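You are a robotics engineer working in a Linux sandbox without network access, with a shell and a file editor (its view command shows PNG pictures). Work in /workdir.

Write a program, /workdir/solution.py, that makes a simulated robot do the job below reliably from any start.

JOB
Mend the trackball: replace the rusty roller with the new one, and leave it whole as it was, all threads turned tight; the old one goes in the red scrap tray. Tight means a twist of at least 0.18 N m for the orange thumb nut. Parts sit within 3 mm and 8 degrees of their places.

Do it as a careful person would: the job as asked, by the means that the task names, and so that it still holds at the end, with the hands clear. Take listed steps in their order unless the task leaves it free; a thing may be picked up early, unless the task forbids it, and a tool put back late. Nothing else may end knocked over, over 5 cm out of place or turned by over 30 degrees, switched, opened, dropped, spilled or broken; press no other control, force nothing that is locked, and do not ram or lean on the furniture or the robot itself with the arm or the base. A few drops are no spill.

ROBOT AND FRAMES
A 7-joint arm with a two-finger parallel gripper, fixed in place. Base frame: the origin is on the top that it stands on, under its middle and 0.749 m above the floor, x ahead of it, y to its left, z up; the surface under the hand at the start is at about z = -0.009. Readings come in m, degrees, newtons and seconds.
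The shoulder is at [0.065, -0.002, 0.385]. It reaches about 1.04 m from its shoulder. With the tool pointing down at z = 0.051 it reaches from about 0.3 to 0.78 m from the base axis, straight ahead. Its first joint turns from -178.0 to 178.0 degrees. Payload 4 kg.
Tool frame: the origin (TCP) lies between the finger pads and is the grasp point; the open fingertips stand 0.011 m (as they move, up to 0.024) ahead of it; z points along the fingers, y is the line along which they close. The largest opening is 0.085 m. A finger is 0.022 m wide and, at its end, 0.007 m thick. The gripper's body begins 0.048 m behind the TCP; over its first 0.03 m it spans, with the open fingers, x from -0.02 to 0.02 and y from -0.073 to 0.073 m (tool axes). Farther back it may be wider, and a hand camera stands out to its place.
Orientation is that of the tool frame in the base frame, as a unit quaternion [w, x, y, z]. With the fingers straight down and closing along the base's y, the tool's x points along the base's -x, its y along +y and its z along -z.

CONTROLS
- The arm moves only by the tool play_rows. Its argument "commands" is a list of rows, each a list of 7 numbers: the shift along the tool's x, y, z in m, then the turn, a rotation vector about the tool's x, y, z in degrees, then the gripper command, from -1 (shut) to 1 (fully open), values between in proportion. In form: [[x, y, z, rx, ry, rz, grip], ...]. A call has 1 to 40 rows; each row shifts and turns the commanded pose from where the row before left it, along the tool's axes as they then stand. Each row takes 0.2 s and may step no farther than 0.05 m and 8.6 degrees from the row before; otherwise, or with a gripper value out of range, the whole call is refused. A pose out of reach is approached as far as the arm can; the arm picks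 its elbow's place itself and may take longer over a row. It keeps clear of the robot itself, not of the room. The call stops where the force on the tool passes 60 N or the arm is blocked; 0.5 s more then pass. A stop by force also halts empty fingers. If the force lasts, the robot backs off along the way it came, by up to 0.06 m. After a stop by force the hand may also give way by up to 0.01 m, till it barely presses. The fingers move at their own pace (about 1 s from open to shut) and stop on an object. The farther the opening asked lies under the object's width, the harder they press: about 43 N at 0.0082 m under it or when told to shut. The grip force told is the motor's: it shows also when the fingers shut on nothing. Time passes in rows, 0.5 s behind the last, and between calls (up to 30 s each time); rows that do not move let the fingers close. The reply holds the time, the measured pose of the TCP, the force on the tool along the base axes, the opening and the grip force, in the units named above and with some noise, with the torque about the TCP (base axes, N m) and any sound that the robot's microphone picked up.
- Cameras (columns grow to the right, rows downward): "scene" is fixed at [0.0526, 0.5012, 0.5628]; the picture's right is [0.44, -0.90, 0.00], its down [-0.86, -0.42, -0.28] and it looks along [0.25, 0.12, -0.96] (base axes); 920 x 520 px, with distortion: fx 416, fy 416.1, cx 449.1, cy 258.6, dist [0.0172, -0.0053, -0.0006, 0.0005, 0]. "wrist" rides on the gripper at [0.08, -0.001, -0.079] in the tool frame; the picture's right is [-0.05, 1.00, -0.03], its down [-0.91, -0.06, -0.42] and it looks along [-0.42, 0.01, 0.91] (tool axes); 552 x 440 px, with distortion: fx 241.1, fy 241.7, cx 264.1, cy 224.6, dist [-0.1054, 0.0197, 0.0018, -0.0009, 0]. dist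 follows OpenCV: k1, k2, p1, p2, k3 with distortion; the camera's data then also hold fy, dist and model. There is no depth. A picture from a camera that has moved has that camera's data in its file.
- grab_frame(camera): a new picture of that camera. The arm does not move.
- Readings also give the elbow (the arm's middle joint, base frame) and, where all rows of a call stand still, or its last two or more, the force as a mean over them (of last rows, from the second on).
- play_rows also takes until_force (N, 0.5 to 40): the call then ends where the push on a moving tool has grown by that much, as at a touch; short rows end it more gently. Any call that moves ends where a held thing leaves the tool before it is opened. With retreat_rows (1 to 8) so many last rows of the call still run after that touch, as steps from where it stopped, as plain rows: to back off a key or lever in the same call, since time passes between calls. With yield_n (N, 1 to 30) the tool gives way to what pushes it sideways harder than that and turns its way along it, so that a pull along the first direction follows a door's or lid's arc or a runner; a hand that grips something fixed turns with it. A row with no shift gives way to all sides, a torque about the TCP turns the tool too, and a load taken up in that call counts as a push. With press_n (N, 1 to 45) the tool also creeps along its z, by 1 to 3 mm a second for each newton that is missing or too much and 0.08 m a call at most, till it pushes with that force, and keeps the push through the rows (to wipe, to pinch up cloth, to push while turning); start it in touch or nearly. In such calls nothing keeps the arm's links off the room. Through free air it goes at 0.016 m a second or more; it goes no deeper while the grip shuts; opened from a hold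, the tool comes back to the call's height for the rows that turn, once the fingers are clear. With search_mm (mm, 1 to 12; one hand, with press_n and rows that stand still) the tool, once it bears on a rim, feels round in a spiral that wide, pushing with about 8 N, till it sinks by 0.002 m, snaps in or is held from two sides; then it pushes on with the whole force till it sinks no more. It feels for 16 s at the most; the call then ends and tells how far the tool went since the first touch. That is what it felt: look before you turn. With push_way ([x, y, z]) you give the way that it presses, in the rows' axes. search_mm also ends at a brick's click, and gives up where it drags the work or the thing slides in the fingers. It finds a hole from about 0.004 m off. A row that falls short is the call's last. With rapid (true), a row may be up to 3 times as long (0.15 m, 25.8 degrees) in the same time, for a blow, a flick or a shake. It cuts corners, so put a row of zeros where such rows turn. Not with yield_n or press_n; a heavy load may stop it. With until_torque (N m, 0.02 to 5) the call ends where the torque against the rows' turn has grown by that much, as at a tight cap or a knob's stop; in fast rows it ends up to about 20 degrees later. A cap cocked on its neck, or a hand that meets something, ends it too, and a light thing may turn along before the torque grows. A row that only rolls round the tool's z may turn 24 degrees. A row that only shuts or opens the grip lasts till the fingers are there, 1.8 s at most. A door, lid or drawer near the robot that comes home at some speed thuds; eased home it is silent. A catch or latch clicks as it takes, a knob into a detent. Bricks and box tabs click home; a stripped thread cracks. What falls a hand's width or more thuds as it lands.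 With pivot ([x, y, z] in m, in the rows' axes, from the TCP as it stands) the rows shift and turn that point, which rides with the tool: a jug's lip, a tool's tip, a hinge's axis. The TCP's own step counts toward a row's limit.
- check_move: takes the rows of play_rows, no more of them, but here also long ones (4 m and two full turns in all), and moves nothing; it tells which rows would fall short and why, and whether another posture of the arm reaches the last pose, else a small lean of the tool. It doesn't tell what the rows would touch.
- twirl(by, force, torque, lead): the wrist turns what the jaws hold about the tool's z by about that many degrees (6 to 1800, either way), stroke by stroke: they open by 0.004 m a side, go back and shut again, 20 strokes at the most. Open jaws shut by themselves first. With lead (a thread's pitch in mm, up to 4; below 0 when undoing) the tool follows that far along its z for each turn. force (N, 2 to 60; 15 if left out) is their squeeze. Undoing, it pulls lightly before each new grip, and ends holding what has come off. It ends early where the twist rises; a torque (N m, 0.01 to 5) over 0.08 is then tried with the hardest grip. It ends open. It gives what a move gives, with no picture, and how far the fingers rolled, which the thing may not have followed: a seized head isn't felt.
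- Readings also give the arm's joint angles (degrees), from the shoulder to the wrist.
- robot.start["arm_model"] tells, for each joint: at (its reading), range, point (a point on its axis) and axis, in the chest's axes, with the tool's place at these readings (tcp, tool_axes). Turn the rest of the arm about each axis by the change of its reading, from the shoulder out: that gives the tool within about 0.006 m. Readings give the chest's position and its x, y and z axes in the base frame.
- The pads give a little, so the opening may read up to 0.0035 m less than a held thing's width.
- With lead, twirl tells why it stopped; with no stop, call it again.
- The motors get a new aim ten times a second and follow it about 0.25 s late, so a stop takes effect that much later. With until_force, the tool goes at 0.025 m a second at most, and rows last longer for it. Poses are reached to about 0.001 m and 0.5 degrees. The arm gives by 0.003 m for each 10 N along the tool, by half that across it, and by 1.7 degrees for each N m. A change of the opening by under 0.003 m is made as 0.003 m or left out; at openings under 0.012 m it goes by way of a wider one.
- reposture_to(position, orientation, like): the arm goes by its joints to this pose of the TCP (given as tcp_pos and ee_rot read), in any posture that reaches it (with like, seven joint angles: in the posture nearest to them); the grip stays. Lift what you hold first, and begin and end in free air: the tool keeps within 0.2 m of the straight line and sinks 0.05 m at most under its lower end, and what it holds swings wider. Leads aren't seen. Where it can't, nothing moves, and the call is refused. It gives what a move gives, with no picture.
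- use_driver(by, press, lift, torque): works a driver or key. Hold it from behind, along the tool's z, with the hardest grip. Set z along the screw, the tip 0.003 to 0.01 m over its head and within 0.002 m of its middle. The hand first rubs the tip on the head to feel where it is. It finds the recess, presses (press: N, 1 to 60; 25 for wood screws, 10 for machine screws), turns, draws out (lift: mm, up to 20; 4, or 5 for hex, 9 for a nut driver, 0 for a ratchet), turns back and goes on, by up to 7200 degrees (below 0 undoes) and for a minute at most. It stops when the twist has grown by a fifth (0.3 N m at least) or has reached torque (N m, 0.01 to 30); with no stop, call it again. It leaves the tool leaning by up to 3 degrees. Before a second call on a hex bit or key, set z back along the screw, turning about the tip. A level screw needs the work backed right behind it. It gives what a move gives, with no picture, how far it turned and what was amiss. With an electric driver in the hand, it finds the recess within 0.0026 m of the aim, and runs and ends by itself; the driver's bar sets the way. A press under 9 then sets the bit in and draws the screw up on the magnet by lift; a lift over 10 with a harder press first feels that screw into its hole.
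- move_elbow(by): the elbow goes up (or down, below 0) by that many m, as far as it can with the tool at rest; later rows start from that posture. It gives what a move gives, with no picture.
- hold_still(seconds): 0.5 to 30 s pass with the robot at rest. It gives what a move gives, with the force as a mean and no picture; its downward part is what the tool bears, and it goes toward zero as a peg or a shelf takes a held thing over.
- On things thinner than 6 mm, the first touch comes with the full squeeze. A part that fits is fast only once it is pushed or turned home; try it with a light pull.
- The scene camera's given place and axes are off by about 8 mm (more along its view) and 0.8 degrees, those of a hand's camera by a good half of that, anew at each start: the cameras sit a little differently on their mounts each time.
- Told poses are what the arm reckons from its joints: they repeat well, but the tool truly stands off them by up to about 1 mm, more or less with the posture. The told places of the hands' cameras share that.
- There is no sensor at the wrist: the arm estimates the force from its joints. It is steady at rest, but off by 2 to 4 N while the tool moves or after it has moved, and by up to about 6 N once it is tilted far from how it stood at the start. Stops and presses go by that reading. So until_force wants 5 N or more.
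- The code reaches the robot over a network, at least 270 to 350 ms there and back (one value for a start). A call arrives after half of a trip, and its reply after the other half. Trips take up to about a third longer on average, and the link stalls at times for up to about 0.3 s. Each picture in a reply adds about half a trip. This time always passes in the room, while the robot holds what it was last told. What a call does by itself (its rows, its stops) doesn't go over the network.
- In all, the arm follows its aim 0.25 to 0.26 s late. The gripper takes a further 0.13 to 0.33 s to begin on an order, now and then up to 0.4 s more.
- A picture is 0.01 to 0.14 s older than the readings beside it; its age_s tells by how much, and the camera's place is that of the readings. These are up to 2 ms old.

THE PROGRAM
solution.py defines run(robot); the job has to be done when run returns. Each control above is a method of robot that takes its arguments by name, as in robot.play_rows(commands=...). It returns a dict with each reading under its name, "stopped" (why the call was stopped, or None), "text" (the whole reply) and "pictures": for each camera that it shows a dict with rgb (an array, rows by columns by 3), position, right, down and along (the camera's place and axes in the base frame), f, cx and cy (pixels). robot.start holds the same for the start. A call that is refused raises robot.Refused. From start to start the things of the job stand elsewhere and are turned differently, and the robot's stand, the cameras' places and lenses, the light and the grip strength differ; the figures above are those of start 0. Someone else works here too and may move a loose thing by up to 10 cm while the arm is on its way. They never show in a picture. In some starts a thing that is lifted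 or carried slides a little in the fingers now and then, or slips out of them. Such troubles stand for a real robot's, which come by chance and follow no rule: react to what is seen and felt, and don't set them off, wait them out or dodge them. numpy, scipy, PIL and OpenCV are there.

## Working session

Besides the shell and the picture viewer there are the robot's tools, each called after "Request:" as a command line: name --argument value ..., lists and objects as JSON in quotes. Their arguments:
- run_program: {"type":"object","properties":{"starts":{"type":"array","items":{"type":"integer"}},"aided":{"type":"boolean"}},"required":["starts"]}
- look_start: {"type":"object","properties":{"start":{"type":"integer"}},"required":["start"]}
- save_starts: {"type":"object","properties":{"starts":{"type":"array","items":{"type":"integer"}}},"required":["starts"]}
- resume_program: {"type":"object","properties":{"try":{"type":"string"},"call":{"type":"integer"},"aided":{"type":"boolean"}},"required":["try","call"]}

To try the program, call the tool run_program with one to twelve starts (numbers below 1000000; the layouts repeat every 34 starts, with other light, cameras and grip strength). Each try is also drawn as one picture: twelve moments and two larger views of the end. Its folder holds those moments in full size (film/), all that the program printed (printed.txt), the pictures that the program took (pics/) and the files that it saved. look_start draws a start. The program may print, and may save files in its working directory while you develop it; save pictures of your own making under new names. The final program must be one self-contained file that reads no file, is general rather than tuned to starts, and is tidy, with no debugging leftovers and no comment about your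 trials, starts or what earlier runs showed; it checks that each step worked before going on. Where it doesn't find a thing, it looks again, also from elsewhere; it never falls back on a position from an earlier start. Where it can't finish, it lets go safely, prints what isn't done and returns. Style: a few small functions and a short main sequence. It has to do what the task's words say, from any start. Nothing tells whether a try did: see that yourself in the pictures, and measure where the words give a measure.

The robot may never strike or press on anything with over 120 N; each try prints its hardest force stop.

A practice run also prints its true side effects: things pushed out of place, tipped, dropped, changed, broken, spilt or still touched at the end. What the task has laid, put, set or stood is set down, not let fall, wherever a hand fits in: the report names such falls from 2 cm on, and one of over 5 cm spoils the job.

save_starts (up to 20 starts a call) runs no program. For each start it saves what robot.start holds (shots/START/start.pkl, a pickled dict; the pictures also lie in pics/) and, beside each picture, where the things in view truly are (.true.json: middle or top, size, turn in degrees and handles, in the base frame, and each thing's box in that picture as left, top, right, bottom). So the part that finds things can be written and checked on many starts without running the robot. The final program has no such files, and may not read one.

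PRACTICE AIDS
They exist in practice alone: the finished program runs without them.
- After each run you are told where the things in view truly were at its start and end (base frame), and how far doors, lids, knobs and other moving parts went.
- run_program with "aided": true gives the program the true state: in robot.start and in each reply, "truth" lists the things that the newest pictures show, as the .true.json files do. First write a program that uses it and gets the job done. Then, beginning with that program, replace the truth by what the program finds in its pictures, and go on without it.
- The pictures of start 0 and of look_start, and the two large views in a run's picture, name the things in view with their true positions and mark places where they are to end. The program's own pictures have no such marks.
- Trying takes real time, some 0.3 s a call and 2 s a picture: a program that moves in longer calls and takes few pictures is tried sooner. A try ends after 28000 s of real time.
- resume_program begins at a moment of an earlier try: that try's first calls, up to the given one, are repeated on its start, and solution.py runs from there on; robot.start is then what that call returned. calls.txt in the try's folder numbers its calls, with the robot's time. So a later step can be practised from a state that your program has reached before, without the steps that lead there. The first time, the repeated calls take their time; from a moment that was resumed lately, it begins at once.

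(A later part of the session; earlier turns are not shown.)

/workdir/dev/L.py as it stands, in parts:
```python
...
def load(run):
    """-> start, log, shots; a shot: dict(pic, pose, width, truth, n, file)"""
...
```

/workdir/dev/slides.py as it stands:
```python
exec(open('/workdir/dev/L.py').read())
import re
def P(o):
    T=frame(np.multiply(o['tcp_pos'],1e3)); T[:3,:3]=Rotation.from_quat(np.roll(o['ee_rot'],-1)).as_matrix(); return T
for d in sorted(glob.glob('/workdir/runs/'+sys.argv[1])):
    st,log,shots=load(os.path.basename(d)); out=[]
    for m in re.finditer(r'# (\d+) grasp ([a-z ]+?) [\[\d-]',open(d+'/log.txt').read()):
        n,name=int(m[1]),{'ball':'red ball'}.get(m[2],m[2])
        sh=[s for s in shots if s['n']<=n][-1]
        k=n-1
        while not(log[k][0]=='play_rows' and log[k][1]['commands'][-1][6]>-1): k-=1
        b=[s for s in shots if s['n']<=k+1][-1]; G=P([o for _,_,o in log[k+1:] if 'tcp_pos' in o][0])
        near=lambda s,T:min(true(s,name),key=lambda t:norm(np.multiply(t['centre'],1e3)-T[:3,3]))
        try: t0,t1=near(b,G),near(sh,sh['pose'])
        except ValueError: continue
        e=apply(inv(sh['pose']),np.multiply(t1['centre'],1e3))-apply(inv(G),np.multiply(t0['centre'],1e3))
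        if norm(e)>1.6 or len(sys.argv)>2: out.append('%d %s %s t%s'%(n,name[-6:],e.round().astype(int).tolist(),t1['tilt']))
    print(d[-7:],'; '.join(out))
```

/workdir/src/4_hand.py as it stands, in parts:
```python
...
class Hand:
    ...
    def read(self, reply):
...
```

Request:
run_program --starts '[4,21,135,237,340,445,553,658]' --aided true

```text
start 4: the program ran to its end; ended at 512 s after 214 calls; force stops 0; side effects: the hand isn't clear of tb roller worn; picture: runs/020_start4/film.png
truly, at the start (base frame, m): trackball base middle [0.548, 0.241, 0.031], turned -167.0 degrees; new roller middle [0.757, 0.38, 0.013], turned 168.0 degrees; red ball middle [0.548, 0.241, 0.047], turned -167.0 degrees; trackball cover middle [0.548, 0.241, 0.062], turned -167.0 degrees; optical sensor middle [0.585, 0.212, 0.032], turned -77.0 degrees; orange thumb nut middle [0.605, 0.254, 0.063], turned -167.0 degrees; orange thumb nut middle [0.491, 0.227, 0.063], turned -167.0 degrees; scrap top [0.173, 0.204, -0.003], turned -141.0 degrees; trackball leaflet middle [0.542, -0.038, 0.126], turned -171.0 degrees; red lead plug middle [0.322, -0.141, -0.001], turned -168.0 degrees; red lead plug middle [0.283, -0.149, -0.001], turned -168.0 degrees; red patch lead middle [0.332, -0.283, -0.005]; orange lead plug middle [0.259, -0.18, -0.001], turned 163.0 degrees; orange lead plug middle [0.244, -0.187, -0.001], turned 171.0 degrees
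truly, at the end (base frame, m): trackball base middle [0.546, 0.24, 0.031], turned -167.0 degrees; new roller middle [0.538, 0.268, 0.027], turned -167.0 degrees; steel roller middle [0.576, 0.243, 0.025], turned -77.0 degrees; idler roller middle [0.53, 0.215, 0.025], turned 148.0 degrees; red ball middle [0.34, 0.281, 0.022], turned -135.0 degrees; trackball cover middle [0.34, 0.279, 0.003], turned -75.0 degrees; optical sensor middle [0.428, 0.16, 0.01], turned -151.0 degrees; optical sensor middle [0.583, 0.21, 0.032], turned -77.0 degrees; orange thumb nut middle [0.683, 0.143, 0.001], turned 120.0 degrees; orange thumb nut middle [0.412, 0.092, 0.001], turned 135.0 degrees; rusty roller middle [0.199, 0.194, 0.007], turned -138.0 degrees; red scrap tray middle [0.173, 0.204, 0.006], turned -141.0 degrees; green lead plug middle [0.146, -0.126, -0.002], turned 162.0 degrees; red lead plug middle [0.283, -0.149, -0.001], turned -168.0 degrees; red lead plug middle [0.322, -0.141, -0.001], turned -168.0 degrees; yellow lead plug middle [0.201, -0.164, -0.002], turned -168.0 degrees
put_in: the new roller is not down in its seat
put_in: the fingers missed the new roller
put_in: the fingers missed the new roller
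Not finished: the fingers missed the new roller.
calls 214 real 792 cpu 10

start 21: the program ran to its end; ended at 1184 s after 548 calls; force stops 0; side effects: none; picture: runs/020_start21/film.png
truly, at the start (base frame, m): trackball base middle [0.34, 0.289, 0.028], turned 64.0 degrees; new roller middle [0.222, 0.084, 0.011], turned 23.0 degrees; red ball middle [0.34, 0.289, 0.044], turned 64.0 degrees; trackball cover middle [0.34, 0.289, 0.058], turned 64.0 degrees; orange thumb nut middle [0.316, 0.238, 0.059], turned 64.0 degrees; orange thumb nut middle [0.365, 0.34, 0.059], turned 64.0 degrees; scrap top [0.674, 0.427, -0.004], turned 22.0 degrees
truly, at the end (base frame, m): trackball base middle [0.333, 0.287, 0.028], turned 65.0 degrees; red ball middle [0.333, 0.287, 0.044], turned 62.0 degrees; trackball cover middle [0.333, 0.288, 0.058], turned 65.0 degrees; orange thumb nut middle [0.357, 0.338, 0.059], turned 103.0 degrees; rusty roller middle [0.666, 0.422, 0.005], turned 48.0 degrees; scrap top [0.674, 0.427, -0.004], turned 22.0 degrees; trackball leaflet middle [0.261, 0.537, 0.124], turned 32.0 degrees; spares tray middle [0.203, 0.119, 0.002], turned 23.0 degrees; red scrap tray middle [0.674, 0.427, 0.006], turned 22.0 degrees
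calls 548 real 2035 cpu 14

start 135: the program ran to its end; ended at 1103 s after 522 calls; force stops 0; side effects: none; picture: runs/020_start135/film.png
truly, at the start (base frame, m): trackball base middle [0.313, 0.378, 0.035], turned 19.0 degrees; new roller middle [0.169, 0.148, 0.016], turned 61.0 degrees; red ball middle [0.313, 0.378, 0.052], turned 19.0 degrees; trackball cover middle [0.313, 0.378, 0.067], turned 19.0 degrees; orange thumb nut middle [0.256, 0.358, 0.068], turned 19.0 degrees; orange thumb nut middle [0.371, 0.398, 0.068], turned 19.0 degrees; scrap top [0.481, 0.607, -0.001], turned 43.0 degrees; trackball leaflet middle [0.046, 0.524, 0.128], turned 58.0 degrees; spares tray middle [0.13, 0.165, 0.007], turned 61.0 degrees
truly, at the end (base frame, m): trackball base middle [0.308, 0.386, 0.035], turned 8.0 degrees; red ball middle [0.308, 0.386, 0.052], turned 7.0 degrees; trackball cover middle [0.309, 0.386, 0.067], turned 8.0 degrees; orange thumb nut middle [0.248, 0.377, 0.068], turned -163.0 degrees; orange thumb nut middle [0.369, 0.394, 0.068], turned 27.0 degrees; rusty roller middle [0.482, 0.587, 0.01], turned 103.0 degrees; scrap top [0.481, 0.607, -0.001], turned 43.0 degrees; red scrap tray middle [0.481, 0.607, 0.009], turned 43.0 degrees; trackball leaflet middle [0.046, 0.524, 0.128], turned 58.0 degrees; spares tray middle [0.13, 0.164, 0.007], turned 61.0 degrees
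survey: a move ended early (stopped in row 2: the arm was blocked (arm near the robot's body); the commanded pose is now the measured one)
calls 522 real 1873 cpu 14

start 237: the program ran to its end; ended at 1114 s after 509 calls; force stops 0; side effects: none; picture: runs/020_start237/film.png
truly, at the start (base frame, m): trackball base middle [0.313, 0.378, 0.035], turned 19.0 degrees; new roller middle [0.169, 0.148, 0.016], turned 61.0 degrees; red ball middle [0.313, 0.378, 0.052], turned 19.0 degrees; trackball cover middle [0.313, 0.378, 0.067], turned 19.0 degrees; orange thumb nut middle [0.255, 0.358, 0.068], turned 19.0 degrees; orange thumb nut middle [0.371, 0.398, 0.068], turned 19.0 degrees; scrap top [0.48, 0.607, -0.001], turned 43.0 degrees; red scrap tray middle [0.48, 0.607, 0.009], turned 43.0 degrees
truly, at the end (base frame, m): trackball base middle [0.312, 0.377, 0.035], turned 21.0 degrees; red ball middle [0.312, 0.377, 0.052], turned 16.0 degrees; trackball cover middle [0.313, 0.378, 0.067], turned 21.0 degrees; orange thumb nut middle [0.255, 0.355, 0.068], turned 29.0 degrees; orange thumb nut middle [0.369, 0.398, 0.068], turned 53.0 degrees; rusty roller middle [0.477, 0.588, 0.01], turned 47.0 degrees; scrap top [0.48, 0.607, -0.001], turned 43.0 degrees; red scrap tray middle [0.48, 0.607, 0.009], turned 43.0 degrees; trackball leaflet middle [0.046, 0.524, 0.128], turned 58.0 degrees; spares tray middle [0.129, 0.165, 0.007], turned 61.0 degrees
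calls 509 real 1941 cpu 13

start 340: the program ran to its end; ended at 1056 s after 461 calls; force stops 0; side effects: tb scrap was pushed out of place; tb nut1 is still touched; picture: runs/020_start340/film.png
truly, at the start (base frame, m): trackball base middle [0.123, 0.592, 0.03], turned 120.0 degrees; new roller middle [0.247, 0.204, 0.012], turned 89.0 degrees; red ball middle [0.123, 0.592, 0.047], turned 120.0 degrees; trackball cover middle [0.123, 0.592, 0.062], turned 120.0 degrees; orange thumb nut middle [0.154, 0.54, 0.064], turned 120.0 degrees; orange thumb nut middle [0.092, 0.645, 0.064], turned 120.0 degrees; scrap top [0.125, 0.804, -0.005], turned 117.0 degrees; spares tray middle [0.205, 0.2, 0.002], turned 89.0 degrees
truly, at the end (base frame, m): trackball base middle [0.127, 0.698, 0.03], turned -122.0 degrees; red ball middle [0.127, 0.698, 0.047], turned -109.0 degrees; trackball cover middle [0.127, 0.699, 0.062], turned -122.0 degrees; orange thumb nut middle [0.095, 0.646, 0.064], turned -62.0 degrees; orange thumb nut middle [0.09, 0.651, 0.084], turned -9.0 degrees; rusty roller middle [0.24, 0.846, 0.005], turned 33.0 degrees; scrap top [0.236, 0.844, -0.005], turned 125.0 degrees; red scrap tray middle [0.236, 0.844, 0.005], turned 125.0 degrees; trackball leaflet middle [-0.155, 0.517, 0.123], turned 95.0 degrees; red lead plug middle [-0.169, 0.773, -0.003], turned 126.0 degrees; red lead plug middle [-0.194, 0.786, -0.003], turned 87.0 degrees; orange lead plug middle [-0.194, 0.807, -0.003], turned 91.0 degrees; orange lead plug middle [-0.195, 0.847, -0.003], turned 91.0 degrees; yellow lead plug middle [-0.193, 0.869, -0.004], turned 91.0 degrees; yellow lead plug middle [-0.193, 0.909, -0.004], turned 91.0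 degrees; green lead plug middle [-0.193, 0.931, -0.004], turned 91.0 degrees
screw_on: a move ended early (stopped in row 8: the held thing left the tool; the commanded pose is now the measured one)
screw_on: a thumb nut does not find its stud
screw_on: a thumb nut does not find its stud
screw_on: a thumb nut does not find its stud
Not finished: a thumb nut does not find its stud.
calls 461 real 1666 cpu 16

start 445: the program ran to its end; ended at 588 s after 229 calls; force stops 0; side effects: none; picture: runs/020_start445/film.png
truly, at the start (base frame, m): trackball base middle [0.306, 0.47, 0.032], turned 107.0 degrees; new roller middle [0.234, 0.148, 0.015], turned 67.0 degrees; red ball middle [0.306, 0.47, 0.048], turned 107.0 degrees; trackball cover middle [0.306, 0.47, 0.062], turned 107.0 degrees; orange thumb nut middle [0.323, 0.416, 0.063], turned 107.0 degrees; orange thumb nut middle [0.29, 0.523, 0.063], turned 107.0 degrees; scrap top [0.312, 0.681, 0.0], turned 58.0 degrees; spares tray middle [0.197, 0.16, 0.007], turned 67.0 degrees
truly, at the end (base frame, m): trackball base middle [0.307, 0.47, 0.032], turned 104.0 degrees; new roller middle [0.332, 0.482, 0.03], turned 104.0 degrees; steel roller middle [0.31, 0.441, 0.027], turned -166.0 degrees; idler roller middle [0.282, 0.484, 0.027], turned 59.0 degrees; red ball middle [0.151, 0.352, 0.024], turned 120.0 degrees; trackball cover middle [0.152, 0.353, 0.006], turned 90.0 degrees; optical sensor middle [0.23, 0.581, 0.012], turned 76.0 degrees; optical sensor middle [0.28, 0.434, 0.033], turned -166.0 degrees; orange thumb nut middle [0.27, 0.305, 0.004], turned -13.0 degrees; orange thumb nut middle [0.337, 0.337, 0.004], turned -14.0 degrees; rusty roller middle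 [0.319, 0.661, 0.01], turned 58.0 degrees; scrap top [0.312, 0.681, 0.0], turned 58.0 degrees; spares tray middle [0.197, 0.16, 0.007], turned 67.0 degrees; trackball leaflet middle [-0.017, 0.502, 0.129], turned 76.0 degrees; red scrap tray middle [0.312, 0.681, 0.01], turned 58.0 degrees
scrap: the fingers missed the rusty roller
put_in: the new roller is not down in its seat
put_in: the new roller is nowhere to be seen
put_in: the new roller is nowhere to be seen
Not finished: the new roller is nowhere to be seen.
calls 229 real 864 cpu 16

start 553: the program ran to its end; ended at 1198 s after 564 calls; force stops 0; side effects: none; picture: runs/020_start553/film.png
truly, at the start (base frame, m): trackball base middle [0.104, 0.421, 0.029], turned 135.0 degrees; new roller middle [0.216, 0.197, 0.012], turned 96.0 degrees; red ball middle [0.104, 0.421, 0.046], turned 135.0 degrees; trackball cover middle [0.104, 0.421, 0.06], turned 135.0 degrees; orange thumb nut middle [0.146, 0.379, 0.062], turned 135.0 degrees; orange thumb nut middle [0.063, 0.462, 0.062], turned 135.0 degrees; scrap top [0.106, 0.775, -0.004], turned 93.0 degrees; trackball leaflet middle [-0.162, 0.473, 0.124], turned 91.0 degrees
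truly, at the end (base frame, m): trackball base middle [0.105, 0.421, 0.029], turned 135.0 degrees; new roller middle [0.123, 0.446, 0.024], turned 135.0 degrees; steel roller middle [0.123, 0.397, 0.024], turned -135.0 degrees; red ball middle [0.105, 0.421, 0.046], turned 134.0 degrees; trackball cover middle [0.106, 0.421, 0.06], turned 135.0 degrees; orange thumb nut middle [0.146, 0.38, 0.062], turned 131.0 degrees; orange thumb nut middle [0.064, 0.463, 0.062], turned -60.0 degrees; rusty roller middle [0.111, 0.761, 0.006], turned 35.0 degrees; scrap top [0.106, 0.775, -0.004], turned 93.0 degrees; spares tray middle [0.176, 0.189, 0.003], turned 96.0 degrees; trackball leaflet middle [-0.162, 0.473, 0.124], turned 91.0 degrees; red scrap tray middle [0.106, 0.775, 0.006], turned 93.0 degrees
calls 564 real 2013 cpu 13

start 658: the program ran to its end; ended at 1642 s after 680 calls; force stops 0; side effects: tb scrap was pushed out of place; tb cover is still touched; tb nut0 is still touched; picture: runs/020_start658/film.png
truly, at the start (base frame, m): trackball base middle [0.193, 0.539, 0.027], turned 73.0 degrees; new roller middle [0.249, 0.123, 0.011], turned 87.0 degrees; red ball middle [0.193, 0.539, 0.043], turned 73.0 degrees; trackball cover middle [0.193, 0.539, 0.056], turned 73.0 degrees; orange thumb nut middle [0.177, 0.487, 0.058], turned 73.0 degrees; orange thumb nut middle [0.209, 0.592, 0.058], turned 73.0 degrees; scrap top [0.327, 0.692, -0.004], turned 45.0 degrees; trackball leaflet middle [-0.034, 0.471, 0.125], turned 80.0 degrees; spares tray middle [0.211, 0.121, 0.002], turned 87.0 degrees; red scrap tray middle [0.327, 0.692, 0.005], turned 45.0 degrees
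truly, at the end (base frame, m): trackball base middle [0.224, 0.644, 0.055], turned -119.0 degrees; red ball middle [0.223, 0.64, 0.069], turned -118.0 degrees; trackball cover middle [0.222, 0.636, 0.082], turned -119.0 degrees; orange thumb nut middle [0.247, 0.683, 0.097], turned -116.0 degrees; orange thumb nut middle [0.196, 0.589, 0.073], turned 86.0 degrees; rusty roller middle [0.362, 0.731, 0.005], turned 84.0 degrees; scrap top [0.349, 0.759, -0.004], turned 59.0 degrees; red scrap tray middle [0.349, 0.759, 0.005], turned 59.0 degrees; red lead plug middle [-0.023, 0.737, -0.002], turned 85.0 degrees; orange lead plug middle [-0.041, 0.769, -0.002], turned 80.0 degrees; orange lead plug middle [-0.034, 0.809, -0.002], turned 80.0 degrees; yellow lead plug middle [-0.028, 0.83, -0.002], turned 80.0 degrees; yellow lead plug middle [-0.021, 0.869, -0.002], turned 80.0 degrees; trackball leaflet middle [-0.034, 0.471, 0.125], turned 80.0 degrees; red lead plug middle [-0.085, 0.72, -0.002], turned 134.0 degrees; green lead plug middle [-0.017, 0.891, -0.002], turned 80.0 degrees
take_off: a thumb nut does not come off
take_off: a thumb nut does not come off
screw_on: the thumb nut is not down in its seat
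screw_on: the thumb nut is out of reach
screw_on: a move ended early (stopped in row 5: the arm was blocked (hand on something outside); the commanded pose is now the measured one)
Not finished: a move ended early (stopped in row 5: the arm was blocked (hand on something outside); the commanded pose is now the measured one).
calls 680 real 3316 cpu 17
```

```bash
cd /workdir && cat > dev/lg.sh <<'E'
#!/bin/bash
# lg.sh run from to [width]
awk -v a=$2 -v b=$3 '{n=($1=="#")?$2:$1; if(n>=a&&n<=b)print}' /workdir/runs/$1/log.txt | grep -vE 'handiest|look<' | sed -E 's/play<//; s/<(attempt|mend|lift_out)[a-z_<]*//; s/; the commanded.*//; s/ j \[.*, (-?[0-9]+), (-?[0-9]+)\]/ j \1,\2/; s/stopped in row/STOP/; s/the force on the tool changed by as much as was asked/force/; s/the torque grew by the amount asked/torque/; s/, /,/g' | cut -c1-${4:-150}
E
chmod +x dev/lg.sh; for s in 340 658 135 21; do echo == $s; grep -E '# [0-9]+ (push|nip|STEP screw|lower thumb|searched|touch thumb|TROUBLE)' runs/020_start$s/log.txt | sed -n '/STEP screw/,$p' | cut -c5-100 | awk '/ push /{printf "%s | ",$0;next}{print}' | sed 's/  */ /g'; done
```

```text
== 340
263 STEP screw_on thumb nut 
274 TROUBLE a move ended early (stopped in row 8: the held thing left the tool; the commanded po
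275 STEP screw_on thumb nut 
295 lower thumb nut [ 0.6 0.3 -4.4] 
306 push [-0.7 -5.2 7.1] 0.0 -120 | 307 nip 0.08 [-0.07 0.03 0.11 0.14 0.06] 0.04 
316 push [-2.4 -1.7 5.1] -4.8 -120 | 317 nip 0.02 [0.1 0.03 0.03 0.03 0.01] 0.0 
326 push [-0.8 -4. 5.9] -5.4 -120 | 327 nip -0.02 [-0.01 0. -0.08 -0.01 0.02] 0.06 
336 push [ 0.5 -1.6 6.8] -4.5 -120 | 337 nip 0.04 [ 0.06 0.11 0.06 0.03 -0.02] 0.02 
346 push [-1. -4.7 7. ] -4.5 -120 | 347 nip -0.01 [ 0.08 0.02 -0.07 0.01 0.02] 0.02 
356 push [-0.4 -3.4 6.1] -5.1 -120 | 357 nip 0.0 [-0.08 -0.02 0.01 0. 0.01] 0.07 
366 push [ 2.2 -3.5 7.5] -4.7 -120 | 367 nip 0.04 [0.03 0.07 0.03 0. 0.06] 0.01 
377 push [-1.9 1.6 3.5] -5.3 -55 | 378 nip 0.12 [-0.29 -0.25 0.38 0.25 0.08] 0.14 
388 push [ 0.3 -1.2 4.4] -5.3 99 | 389 nip 0.26 [0.4 0.46 0.07 0.22 0.29] -0.05 
398 push [-0.5 -2.1 6.6] -5.9 -119 | 399 nip 0.5 [0.25 0.61 0.26 0.57 0.58] 0.03 
404 touch thumb nut [-0.1 -0.5 -0.6] 
405 STEP screw_on thumb nut 
437 lower thumb nut [0.1 0.1 9.7] 
438 searched [-3.2 9.6 9.4] 
438 TROUBLE a thumb nut does not find its stud 
439 STEP screw_on thumb nut 
448 lower thumb nut [ 0.6 -0.1 9.6] 
449 searched [-0.3 6.5 9.2] 
449 TROUBLE a thumb nut does not find its stud 
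450 STEP screw_on thumb nut 
460 lower thumb nut [0.6 0.8 9.3] 
461 searched [-0.2 6.4 9.4] 
461 TROUBLE a thumb nut does not find its stud 
== 658
428 STEP screw_on thumb nut 
442 lower thumb nut [-0.7 -0.4 -0.4] 
453 push [-1.5 -1.3 8.4] -0.3 -120 | 454 nip -0.08 [-0.07 -0.1 -0.1 -0.04 -0.06] -0.04 
463 push [-2.3 -1.3 9.7] -5.0 -120 | 464 nip -0.08 [-0.01 -0.07 -0.13 0. -0.12] 0.0 
473 push [-1.2 -2.3 6.6] -4.8 -120 | 474 nip 0.04 [ 0.04 0.07 -0.04 0.08 0.03] -0.1 
483 push [-0.6 -1.6 8.4] -4.7 -120 | 484 nip 0.04 [0.04 0.07 0.02 0.02 0.04] -0.12 
493 push [-0.4 -4.6 10.8] -4.4 -120 | 494 nip 0.01 [-0.05 0.01 0.02 0.01 0. ] -0.04 
503 push [-0.5 -3.5 10.7] -4.9 -120 | 504 nip 0.09 [0.04 0.06 0.1 0.06 0.14] -0.04 
513 push [-1.4 -2.4 7.7] -4.8 -120 | 514 nip -0.11 [-0.05 -0.16 -0.11 -0.18 0.01] 0.03 
523 push [-2.2 -1.6 6.2] -5.2 -120 | 524 nip 0.05 [ 0.05 -0.02 0.1 0.11 0. ] -0.08 
534 push [ 0.1 -2.6 10. ] -4.1 -115 | 535 nip 0.32 [0.42 0.42 0.21 0.31 0.34] -0.11 
545 push [-1. -3. 7.9] -5.0 86 | 546 nip 0.48 [0.58 0.56 0.34 0.55 0.48] -0.14 
551 touch thumb nut [ 0.7 -0.3 -0.1] 
552 STEP screw_on thumb nut 
569 lower thumb nut [ 0.5 -0.7 -1.1] 
580 push [-0.9 -4.2 10.9] -2.3 -120 | 581 nip 0.01 [ 0.1 -0.05 -0.01 0.09 0.02] -0.08 
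591 push [ 2. -9.3 12.5] -4.4 100 | 592 nip 0.09 [0.2 0.07 0.16 0.03 0.09] -0.09 
602 push [ -0.6 -10.8 9.2] -1.2 99 | 603 nip 0.19 [0.32 0.29 0.16 0.2 0.09] -0.17 
613 push [ 1.9 -10.7 10.9] -1.0 96 | 614 nip 0.03 [ 0.01 0.06 0.02 -0.04 0.07] 0.01 
623 push [-2.2 9.6 7.2] -2.3 -120 | 624 nip 0.04 [ 0.03 0.05 -0.07 0.02 0.17] -0.02 
634 push [1.7 2.5 6.7] -6.8 77 | 635 nip 0.12 [0.09 0.08 0.14 0.09 0.19] -0.04 
645 push [ 1.1 -3.7 8. ] -4.4 38 | 646 nip 0.36 [-0.05 -0.12 0.13 0.62 0.81] 0.17 
655 push [-4.6 -2.3 11.6] -1.6 -120 | 656 nip 0.2 [0.17 0.28 0.24 0.19 0.11] -0.24 
661 touch thumb nut [ 0.8 -0.3 3.4] 
661 TROUBLE the thumb nut is not down in its seat 
662 STEP screw_on thumb nut 
678 TROUBLE the thumb nut is out of reach 
679 STEP screw_on thumb nut 
680 TROUBLE a move ended early (stopped in row 5: the arm was blocked (hand on something outside
== 135
280 STEP screw_on thumb nut 
294 lower thumb nut [-0.7 0.7 -0.2] 
305 push [-2.1 -4.2 10.3] -1.0 -120 | 306 nip -0.0 [-0.09 0.03 0.01 0. -0.05] 0.02 
315 push [-3.3 -4.5 8.7] -4.9 -120 | 316 nip 0.01 [ 0.03 -0.04 0.05 0.03 0.02] -0.03 
325 push [-1.3 -3.9 13.2] -4.6 -120 | 326 nip 0.0 [-0.02 0.01 -0.04 0.02 0.02] -0.05 
335 push [-1. -2.9 12.4] -4.8 -120 | 336 nip 0.07 [0.05 0.09 0.03 0.14 0.01] -0.07 
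345 push [-0.4 -2.6 10.2] -5.1 -120 | 346 nip 0.07 [ 0.14 0.1 -0.01 0.16 0.02] -0.1 
355 push [ 0.6 -2.9 10.3] -5.2 -120 | 356 nip 0.02 [-0.01 0.02 0.1 -0.04 0.01] 0.0 
365 push [-1.7 -2.1 12.3] -4.6 -120 | 366 nip -0.04 [-0.03 -0.11 -0.12 0.02 0.03] 0.08 
375 push [-2.1 -1.1 10.9] -4.8 -120 | 376 nip 0.01 [ 0.1 -0.04 0.09 -0.01 0. ] -0.03 
386 push [ 1.4 -4.8 11.8] -5.8 -41 | 387 nip 0.39 [0.23 0.41 0.21 0.59 0.34] 0.1 
397 push [-0.8 -2.3 12.1] -4.5 101 | 398 nip 0.65 [0.66 0.6 0.64 0.66 0.71] 0.05 
403 touch thumb nut [-0.1 0.2 -0.7] 
404 STEP screw_on thumb nut 
422 lower thumb nut [ 0.8 -0.2 -1.7] 
433 push [-1. -2.3 8.5] -0.7 -120 | 434 nip -0.04 [-0.1 -0.1 -0.03 -0.05 0.01] 0.06 
443 push [-1.6 -3.4 6.7] -5.1 -120 | 444 nip -0.03 [ 0.02 -0.14 -0.05 0.04 0.02] 0.09 
453 push [-2.2 -3.6 9. ] -5.0 -120 | 454 nip -0.04 [-0.01 -0.02 -0.03 -0.09 -0.02] 0.07 
463 push [-1.7 -4.4 8.2] -4.8 -120 | 464 nip 0.14 [0.07 0.07 0.23 0.15 0.1 ] -0.13 
473 push [-2.7 -5. 9. ] -5.0 -120 | 474 nip -0.0 [ 0.09 0.07 0.04 -0.08 -0.04] -0.05 
483 push [-2.6 -5.6 9.1] -5.2 -120 | 484 nip 0.03 [ 0. -0.02 0.02 0.08 0.03] -0.01 
493 push [-2.2 -3.4 8.9] -4.6 -120 | 494 nip -0.04 [-0.06 -0.01 -0.03 -0.13 -0.01] 0.02 
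504 push [-1. -3.8 12.7] -5.2 -77 | 505 nip 0.35 [0.09 0.2 0.33 0.23 0.64] 0.06 
515 push [-2.1 -1.7 7.8] -5.1 92 | 516 nip 0.47 [0.73 0.69 0.58 0.47 0.13] 0.06 
521 touch thumb nut [ 0.3 0.6 -0.7] 
== 21
270 STEP screw_on thumb nut 
288 lower thumb nut [0.5 0.4 5.4] 
289 searched [-1.1 0.7 -0.9] 
300 push [ 0.8 -5.2 11.8] -0.7 -120 | 301 nip 0.0 [ 0.02 0.1 0. -0.1 0.01] 0.14 
310 push [-1.2 -5.4 9.9] -5.2 -120 | 311 nip 0.13 [0.12 0.17 0.09 0.22 0.03] -0.03 
320 push [ 0.1 -4.8 8.8] -4.9 -120 | 321 nip -0.07 [ 0.06 -0.16 -0.07 -0.07 0.02] 0.08 
330 push [-1.1 -2.7 10.1] -4.9 -120 | 331 nip 0.03 [-0.02 0.16 0.12 -0.19 0.02] 0.09 
340 push [-1. -2.5 9.1] -5.2 -120 | 341 nip -0.03 [-0.06 -0.04 -0.12 -0.01 0.04] 0.19 
350 push [-1.8 -4.1 10.7] -4.9 -120 | 351 nip 0.02 [ 0.07 0.2 -0.06 0.02 -0.07] 0.16 
360 push [-2.5 -1.4 9.6] -4.5 -120 | 361 nip 0.03 [0.09 0.06 0.02 0.02 0.02] 0.15 
370 push [-1.9 0.7 7.6] -5.3 -120 | 371 nip -0.18 [ 0.02 -0.14 -0.2 -0.32 -0.04] 0.25 
380 push [-1.5 -0.5 12.3] -4.6 -120 | 381 nip -0.07 [-0.17 -0.16 0.03 -0.12 -0.04] 0.23 
391 push [-0.1 -1.7 14.1] -5.2 15 | 392 nip 0.29 [0.32 0.16 0.21 0.4 0.38] -0.02 
402 push [-0.9 -1.6 9. ] -4.8 99 | 403 nip 0.32 [0.06 0.26 0.27 0.46 0.28] 0.14 
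408 touch thumb nut [-0.5 0.7 -0.1] 
409 STEP screw_on thumb nut 
426 lower thumb nut [-0.3 0.2 6.6] 
427 searched [ 2.1 -2.3 0.4] 
438 push [-1.1 -4.2 7.2] -1.4 -120 | 439 nip 0.01 [ 0.03 0.06 -0.08 0.05 0.01] 0.22 
448 push [ 0.3 -5.1 8.7] -5.1 -120 | 449 nip 0.01 [-0.11 -0.07 -0.03 0.15 -0.03] 0.15 
459 push [-0.8 -3.7 9.2] -4.4 12 | 460 nip -0.09 [-0.29 -0.03 -0.17 -0.17 0.01] 0.35 
469 push [-3.2 -6.7 10.9] -5.4 -120 | 470 nip 0.01 [-0.13 0.03 0.13 -0.16 0.03] 0.25 
479 push [-1.3 -4.7 8.8] -5.4 -120 | 480 nip 0.11 [0.15 0.23 0.08 0.11 0.01] 0.06 
489 push [-2.6 -6.1 8.3] -4.9 -120 | 490 nip 0.1 [ 0.09 0.12 0.14 0.17 -0.02] 0.04 
499 push [-1.6 -6.9 9.5] -5.4 -120 | 500 nip -0.03 [-0.1 0.06 -0.19 0.02 0. ] 0.26 
509 push [-0.3 -6.6 7. ] -4.3 -119 | 510 nip -0.03 [-0.11 -0.09 -0.01 -0.04 0.02] 0.22 
519 push [-0.4 -5.2 8.9] -4.9 -120 | 520 nip 0.02 [ 0.04 -0.04 0.04 0.03 0.07] 0.15 
530 push [-1.2 -3.5 10.3] -4.9 20 | 531 nip 0.21 [ 0.24 0.36 0.19 -0.01 0.31] 0.3 
541 push [ 3. -4.2 7. ] -5.1 99 | 542 nip 0.46 [0.48 0.33 0.47 0.53 0.51] 0.09 
547 touch thumb nut [ 0.1 0.2 -0.1] 
```

```bash
cd /workdir && dev/lg.sh 020_start340 266 296 170; dev/lg.sh 020_start340 390 399; python3 dev/slides.py '020*'
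```

```text
  # 266 spot thumb nut 0.98 at [79.4,390.6,-1.2] y-72 err [0.4,-0.4,-0.2] dy-78 tilt0
267 t635 travel<take 5  [79.6,390.8,140.1] F [0.0,-0.8,-1.2] T 0.11 w39.1 j 29,-10 stops so far: 1
268 t637 settle<take 4  [80.0,389.9,36.4] F [-0.1,0.6,-1.8] T 0.03 w39.1 j 13,-14 stops so far: 1
269 t638 settle<take 2  [78.8,390.9,36.6] F [0.4,0.6,-0.9] T 0.12 w39.1 j 14,-14 stops so far: 1
270 t639 settle<take 2  [80.0,390.5,36.5] F [0.3,1.6,-1.3] T 0.14 w39.1 j 13,-14 stops so far: 1
271 t641 feel<take 4 {'until_force': 12} [79.3,390.4,17.8] F [-1.3,0.2,-0.2] T 0.1 w39.1 j 10,-15 stops so far: 1
272 t642 set_fingers<take 1  [79.3,390.1,17.7] F [-1.3,0.34,-0.01] T 0.1 w26.4 j 10,-15 stops so far: 1
273 t644 lift_out<bring<screw_on 5  [79.3,390.6,33.3] F [-1.4,-0.1,-2.5] T 0.04 w26.4 j 12,-14 stops so far: 1
274 t646 travel<find<bring 22  [82.7,463.2,141.1] F [-0.9,-1.8,-1.3] T 0.09 w0.0 j 38,-25 heard: thud stops so far: 1 STOP 8: the held thing left the tool
  # 274 TROUBLE a move ended early (STOP 8: the held thing left the tool
275 t648 set_fingers 1  [82.7,463.3,140.8] F [-0.82,-1.72,-1.37] T 0.08 w38.8 j 38,-25 stops so far: 1
  # 275 STEP screw_on thumb nut 
276 t650 set_fingers<take 1  [82.7,463.3,140.8] F [-0.84,-1.71,-1.36] T 0.09 w60.0 j 38,-25 stops so far: 1
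277 t652 travel<find<take 8  [79.0,390.7,141.1] F [-0.7,-0.6,-0.9] T 0.05 w60.0 j 29,-11 stops so far: 1
  # 278 spot thumb nut 0.29 at [-23.5,468.5,-1.2] y-74 err [-2.5,0.5,-5.2] dy-119 tilt90
279 overview<wide_views<<genexpr><find<take {'camera': 'scene'}
  # 279 spot thumb nut 1.0 at [10.5,505.2,-1.2] y-72 err [-1.5,-6.8,-0.2] dy3 tilt0
280 t658 travel<find<take 20  [10.7,505.2,140.2] F [-1.7,-0.5,-1.2] T 0.0 w60.0 j 43,-83 stops so far: 1
  # 281 spot thumb nut 0.47 at [12.8,511.9,-1.2] y-72 err [0.8,-0.1,-0.2] dy3 tilt0
282 t661 travel<take 5  [13.0,511.7,141.2] F [-0.94,-0.48,-2.11] T 0.0 w38.8 j 43,-83 stops so far: 1
283 t663 settle<take 4  [12.4,511.4,36.6] F [-0.9,-1.6,-1.8] T 0.0 w38.8 j 32,-82 stops so far: 1
284 t664 feel<take 4 {'until_force': 12} [12.7,512.3,17.2] F [-1.1,-0.6,0.1] T 0.0 w38.8 j 30,-82 stops so far: 1
285 t666 set_fingers<take 1  [12.4,511.8,16.9] F [-1.1,-0.65,0.3] T -0.04 w25.6 j 30,-82 stops so far: 1
286 t668 lift_out<bring<screw_on 5  [12.4,512.2,32.7] F [-0.9,-1.5,-0.3] T -0.01 w25.6 j 31,-82 stops so far: 1
287 t673 travel<find<bring 23  [94.6,643.9,140.3] F [-1.36,-1.84,-0.55] T 0.09 w25.3 j 63,10 stops so far: 1
  # 288 spot trackball 0.56 at [124.6,592.1,62.3] y120 err [0.6,1.1,32.3] dy0 tilt0
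  # 289 grasp thumb nut [-0.1 -0.   8.3] [-0. -0. -0.] 0.02 0.04 at [94.5,644.3,113.9] y30 err [0.5,0.3,-12.1] dy0 tilt0
290 t676 travel<bring<screw_on 5  [93.5,643.9,141.4] F [-0.61,-1.36,-0.46] T 0.12 w25.3 j 64,10 stops so far: 1
  # 290 stud stud [-0.7  0.6] at [93.1,645.3,68.2] y-60
291 t678 settle<lower<screw_on 3  [93.8,645.1,101.2] F [0.2,0.3,-1.2] T 0.01 w25.3 j 60,10 stops so far: 1
292 t679 settle<lower<screw_on 2  [92.7,644.8,100.9] F [0.0,0.1,-1.3] T 0.04 w25.3 j 60,10 stops so far: 1
293 t680 settle<lower<screw_on 2  [93.8,645.2,102.3] F [0.1,-0.1,-1.4] T 0.03 w25.3 j 60,10 stops so far: 1
294 t681 settle<lower<screw_on 2  [92.7,644.9,100.8] F [0.3,-0.3,-0.9] T 0.09 w25.3 j 60,10 stops so far: 1
295 t684 feel<lower<screw_on 10 {'until_force': 12} [93.8,645.3,84.0] F [-0.8,-1.9,2.0] T 0.08 w25.3 j 59,10 stops so far: 1
  # 295 lower thumb nut [ 0.6  0.3 -4.4] 
296 t687 screw_on 12  [93.8,645.4,83.6] F [-2.4,-2.4,2.4] T 0.01 w25.3 j 58,-111 stops so far: 1
390 t868 spring<tighten<screw_on 1  [94.9,648.5,81.5] F [0.9,1.2,-0.6] T 0.0 w36.5 j 73,70 stops so far: 1
391 t870 regrip<tighten<screw_on 3  [94.2,648.3,81.9] F [-1.6,1.6,-0.7] T -0.15 w26.4 j 75,90 stops so far: 1
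392 t872 spring<tighten<screw_on 1  [94.5,648.3,81.8] F [-1.9,-3.0,5.2] T 0.33 w26.4 j 74,90 stops so far: 1
393 t876 tighten<screw_on 19 {'until_torque': 0.3} [95.1,649.8,81.6] F [3.4,0.1,8.7] T 0.61 w26.4 j 63,-116 stops so far: 1
394 t877 tighten<screw_on 1  [94.7,648.6,81.5] F [1.7,-0.7,5.5] T 0.28 w26.0 j 62,-121 stops so far: 1
395 t878 tighten<screw_on 1  [93.9,649.3,81.1] F [1.0,-0.9,7.4] T 0.64 w26.0 j 62,-124 stops so far: 1
396 t879 tighten<screw_on 1  [93.8,649.0,80.9] F [-1.2,-3.9,5.8] T 0.29 w26.0 j 62,-128 stops so far: 1
397 t880 tighten<screw_on 1  [94.2,649.6,80.7] F [0.0,-1.0,8.8] T 0.6 w26.0 j 62,-132 stops so far: 1
398 t881 tighten<screw_on 1  [94.6,649.5,80.5] F [-0.5,-2.1,6.6] T 0.61 w26.0 j 61,-135 stops so far: 1
  # 398 push [-0.5 -2.1  6.6] -5.9 -119 
399 t883 set_fingers<tighten<screw_on 1  [93.5,647.6,80.0] F [0.36,-2.39,0.09] T 0.03 w35.5 j 62,-136 stops so far: 1
  # 399 nip 0.5 [0.25 0.61 0.26 0.57 0.58] 0.03 
tart135 54 mb nut [-1, 0, -6] t0; 95 mb nut [-3, 1, -7] t0; 129 d ball [0, -1, 1] t1; 170 roller [1, 1, -1] t1; 266 cover [1, 3, 4] t2; 291 mb nut [-2, 1, 0] t0; 416 mb nut [2, 1, -1] t0
start21 55 mb nut [-1, 0, -6] t0; 97 mb nut [0, 0, -7] t0; 163 roller [1, 0, 2] t10
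tart237 53 mb nut [1, 0, -6] t1; 92 mb nut [-1, -1, -5] t0
tart340 53 mb nut [-1, 0, -5] t0; 93 mb nut [-2, -1, -5] t0; 109 cover [0, 0, 4] t1; 289 mb nut [1, 0, -4] t0
_start4 53 mb nut [0, -1, -6] t0; 91 mb nut [0, 0, -6] t0
tart445 51 mb nut [1, 0, -5] t0; 89 mb nut [1, 0, -4] t0
tart553 60 mb nut [0, 1, -6] t0; 106 mb nut [-1, 0, -6] t0; 159 sensor [-2, 0, 0] t0
tart658 55 mb nut [-1, 0, -4] t0; 253 mb nut [-6, -1, -1] t0; 321 roller [1, -2, 0] t10; 563 mb nut [3, 0, -1] t1
```

```bash
cd /workdir && cat > dev/track.py <<'E'
exec(open('/workdir/dev/L.py').read())
st,log,shots=load(sys.argv[1]); last={}
a,b=(int(x) for x in sys.argv[3:5]) if len(sys.argv)>3 else (0,9999)
for i,(n,kw,o) in enumerate(log,1):
    if n=='grab_frame' and a<=i<=b:
        s=[(np.round(np.multiply(t['centre'],1e3)).astype(int).tolist(),int(t.get('yaw',0)),t.get('tilt')) for t in o.get('truth') or [] if sys.argv[2] in t['name'] and 'centre' in t]
        if s and s!=last: print(i,*s); last=s
E
python3 dev/track.py 020_start658 'trackball base'; grep -E '# [0-9]+ (STEP|TROUBLE)' runs/020_start658/log.txt | head -8
```

```text
1 ([193, 539, 27], 73, 0)
55 ([192, 539, 27], 73, 0)
142 ([191, 538, 27], 73, 0)
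219 ([189, 537, 27], 74, 0)
253 ([186, 535, 27], 74, 0)
555 ([186, 536, 27], 74, 0)
665 ([231, 645, 27], -114, 0)
  # 0 STEP survey 
  # 18 STEP take_off thumb nut 
  # 61 STEP take_off thumb nut 
  # 137 TROUBLE a thumb nut does not come off 
  # 139 STEP take_off thumb nut 
  # 214 TROUBLE a thumb nut does not come off 
  # 216 STEP take_off thumb nut 
  # 257 STEP take_off cover 
```

```bash
cd /workdir && awk '$1>=62 && $1<=76 || $1>=86 && $1<=96 || $1>=240 && $1<=252 || $1>=570 && $1<=575 || $1>=582 && $1<=586' runs/020_start658/log.txt | sed -E 's/play<//; s/<(attempt|mend|lift_out)[a-z_<]*//; s/; the commanded.*//; s/, /,/g' | cut -c1-190; python3 dev/track.py 020_start658 'thumb nut' 55 256
```

```text
62 t183 rise<take 4  [159.1,400.2,142.1] F [0.7,0.8,0.0] T -0.07 w36.0 j [77,37,1,112,-1,31,1]
63 t184 set_fingers<take 1  [159.2,400.6,142.2] F [0.75,0.68,0.13] T -0.04 w60.0 j [77,37,1,112,-1,31,1]
64 t187 travel<find<take 9  [208.9,591.3,142.4] F [0.21,-1.01,-0.14] T -0.05 w60.0 j [76,55,2,68,-2,57,-2]
65 look<look_past<find<take {'camera': 'wrist'}
66 t190 travel<take 5  [208.8,590.1,142.3] F [-0.7,-0.6,0.0] T -0.08 w36.0 j [77,55,2,68,-2,57,-2]
67 t192 settle<take 3  [208.2,589.8,94.8] F [1.2,-1.1,-0.5] T -0.03 w36.0 j [77,59,3,69,-3,52,-2]
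68 t193 feel<take 4 {'until_force': 12} [209.3,589.8,77.6] F [1.4,-0.3,1.2] T 0.01 w36.0 j [77,61,2,69,-3,50,-1]
69 t195 set_fingers<take 1  [209.0,590.0,78.1] F [1.16,-0.22,1.15] T -0.17 w23.6 j [77,61,2,69,-3,50,-1]
70 t199 regrip<unscrew 8  [209.0,590.5,80.6] F [0.9,-2.3,3.3] T 0.11 w23.6 j [100,70,54,70,-57,66,-88]
71 t200 spring<unscrew 1  [209.0,590.4,80.5] F [-0.4,-5.0,10.6] T -0.12 w23.6 j [100,70,54,70,-57,66,-87]
72 t203 unscrew 11  [209.1,590.5,80.7] F [-1.4,-4.0,13.7] T -0.12 w23.6 j [95,67,43,70,-46,61,-32]
73 t204 spring<unscrew 1  [209.1,590.5,80.7] F [-0.4,-0.3,5.3] T -0.11 w23.6 j [95,66,43,70,-46,61,-32]
74 t208 unscrew 8  [210.3,591.7,81.7] F [2.4,-0.1,6.8] T -0.11 w23.6 j [58,68,-41,68,45,60,93]
75 t214 regrip<unscrew 13  [208.7,590.6,79.9] F [1.4,0.1,3.2] T -0.1 w23.6 j [97,68,48,70,-51,63,-90]
76 t219 unscrew 11  [210.5,591.5,81.3] F [3.3,3.1,3.2] T -0.06 w23.6 j [56,70,-46,68,50,62,91]
86 t274 unscrew 11  [209.7,591.5,80.9] F [2.1,1.8,3.7] T 0.04 w23.1 j [57,69,-43,68,47,60,92]
87 t281 regrip<unscrew 13  [208.5,590.4,79.7] F [-0.6,-0.3,3.4] T -0.02 w23.1 j [96,67,44,70,-47,61,-92]
88 t285 unscrew 11  [209.4,591.4,80.6] F [0.1,0.3,5.0] T -0.02 w23.1 j [55,71,-49,68,54,63,89]
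89 t292 regrip<unscrew 13  [208.1,590.2,80.1] F [0.9,-0.7,5.1] T -0.21 w23.1 j [99,69,51,70,-53,64,-89]
90 t296 unscrew 11  [209.1,590.9,80.9] F [1.6,1.9,4.8] T -0.06 w23.1 j [56,70,-46,68,51,62,90]
91 t297 tug<unscrew 3  [209.2,590.8,81.0] F [2.1,4.33,-0.11] T -0.07 w23.1 j [56,70,-46,68,51,62,90]
92 t299 unscrew 2  [209.2,590.9,80.9] F [1.7,2.4,4.6] T -0.06 w23.1 j [56,70,-46,68,51,62,90]
93 t306 regrip<unscrew 13  [208.4,590.5,80.1] F [0.2,-0.3,3.3] T -0.01 w23.1 j [96,67,46,70,-49,62,-90]
94 t310 unscrew 11  [208.9,591.0,80.6] F [1.2,1.3,5.5] T -0.14 w23.1 j [56,69,-45,68,49,61,91]
95 t311 tug<unscrew 3  [208.9,590.9,80.6] F [1.6,3.44,0.31] T -0.07 w23.1 j [56,69,-45,68,49,61,91]
96 t312 unscrew 2  [208.9,590.9,80.6] F [1.1,1.5,5.0] T -0.08 w23.1 j [56,69,-45,68,49,61,91]
240 t820 unscrew 11  [199.0,587.6,80.2] F [-2.9,5.5,3.4] T 0.05 w23.1 j [57,69,-45,70,49,60,90]
241 t827 regrip<unscrew 13  [202.1,586.3,79.4] F [0.9,-1.4,5.2] T -0.08 w23.1 j [99,68,51,72,-54,63,-87]
242 t832 unscrew 11  [198.9,587.6,80.0] F [-2.6,0.9,4.4] T -0.23 w23.1 j [56,70,-48,70,52,62,89]
243 t838 regrip<unscrew 13  [202.2,585.7,79.2] F [0.7,-0.5,3.1] T -0.12 w23.1 j [98,67,48,72,-51,61,-88]
244 t842 unscrew 11  [199.0,586.5,79.9] F [-2.6,1.6,4.5] T -0.11 w23.1 j [57,68,-43,70,48,59,91]
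245 t844 tug<unscrew 3  [199.0,586.4,80.1] F [-2.47,3.87,-0.25] T -0.1 w23.1 j [57,68,-43,70,48,59,91]
246 t845 unscrew 2  [199.0,586.5,79.9] F [-2.2,0.8,4.6] T -0.06 w23.1 j [57,68,-43,70,48,59,91]
247 t851 regrip<unscrew 13  [202.3,585.5,77.1] F [-2.0,-1.5,0.5] T 0.06 w23.1 j [97,66,44,72,-48,60,-90]
248 t856 unscrew 11  [201.0,586.9,77.9] F [-2.6,0.9,0.8] T 0.04 w23.1 j [54,71,-51,70,56,63,88]
249 t857 tug<unscrew 3  [201.5,586.8,81.1] F [-2.69,0.23,-1.14] T -0.09 w23.1 j [54,71,-51,70,55,63,88]
250 t859 feel<unscrew 5 {'until_force': 10} [202.3,586.2,93.6] F [0.9,-0.9,-0.2] T 0.0 w23.1 j [54,70,-51,69,54,65,88]
251 t861 lift_out<take_off 5  [202.2,586.0,108.8] F [0.8,-0.2,-0.8] T -0.13 w23.1 j [54,69,-52,69,54,66,88]
252 t866 travel<set_down<take_off 24  [371.7,557.9,141.7] F [-0.08,0.35,0.78] T -0.02 w23.1 j [49,63,-28,58,27,65,-15]
570 t1461 screw_on 18  [201.7,588.7,82.3] F [-0.1,-5.4,8.2] T -0.13 w22.8 j [60,66,-37,69,41,57,-145]
571 t1463 set_fingers<screw_on 1  [201.7,588.6,82.1] F [0.83,-0.93,0.79] T -0.14 w33.7 j [60,66,-37,69,41,57,-145]
572 t1464 spring<tighten<screw_on 1  [201.7,588.7,82.3] F [0.69,-0.87,0.53] T -0.14 w33.7 j [60,66,-37,69,41,57,-145]
573 t1470 regrip<tighten<screw_on 13  [203.1,588.8,80.4] F [1.9,-0.2,4.3] T -0.17 w22.8 j [50,81,-71,68,74,76,82]
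574 t1471 spring<tighten<screw_on 1  [203.1,588.8,80.4] F [0.4,-2.4,11.4] T -0.14 w22.8 j [50,81,-71,68,74,76,82]
575 t1478 tighten<screw_on 19 {'until_torque': 0.3} [201.8,588.8,79.9] F [-0.3,-4.4,10.4] T 0.03 w22.8 j [57,68,-43,69,47,59,-128]
582 t1486 spring<tighten<screw_on 1  [203.0,589.7,80.5] F [0.0,0.5,8.3] T -0.05 w33.7 j [59,67,-38,69,42,58,-146]
583 t1492 regrip<tighten<screw_on 13  [203.7,590.6,76.7] F [3.6,1.5,2.9] T -0.29 w23.1 j [50,81,-71,68,74,76,81]
584 t1493 spring<tighten<screw_on 1  [203.7,590.6,76.8] F [2.9,-1.1,10.4] T -0.25 w23.1 j [50,81,-71,68,74,76,81]
585 t1494 tighten<screw_on 19 {'until_torque': 0.3} [204.4,589.8,77.8] F [1.5,-2.6,1.4] T -0.52 w23.1 j [50,81,-71,69,75,75,79] stopped in row 2: the torque grew by the amount asked
586 t1495 spring<tighten<screw_on 1  [204.4,589.9,77.8] F [1.4,-8.8,10.3] T -0.29 w23.1 j [50,81,-71,69,75,76,80]
55 ([159, 401, 127], -165, 0) ([209, 591, 58], 73, 0)
65 ([160, 401, -1], -165, 0) ([209, 591, 58], 73, 0)
142 ([160, 401, -1], -165, 0) ([207, 591, 63], -170, 0)
219 ([160, 401, -1], -165, 0) ([204, 589, 63], -29, 0)
253 ([160, 401, -1], -165, 0) ([370, 557, 128], 52, 0)
```

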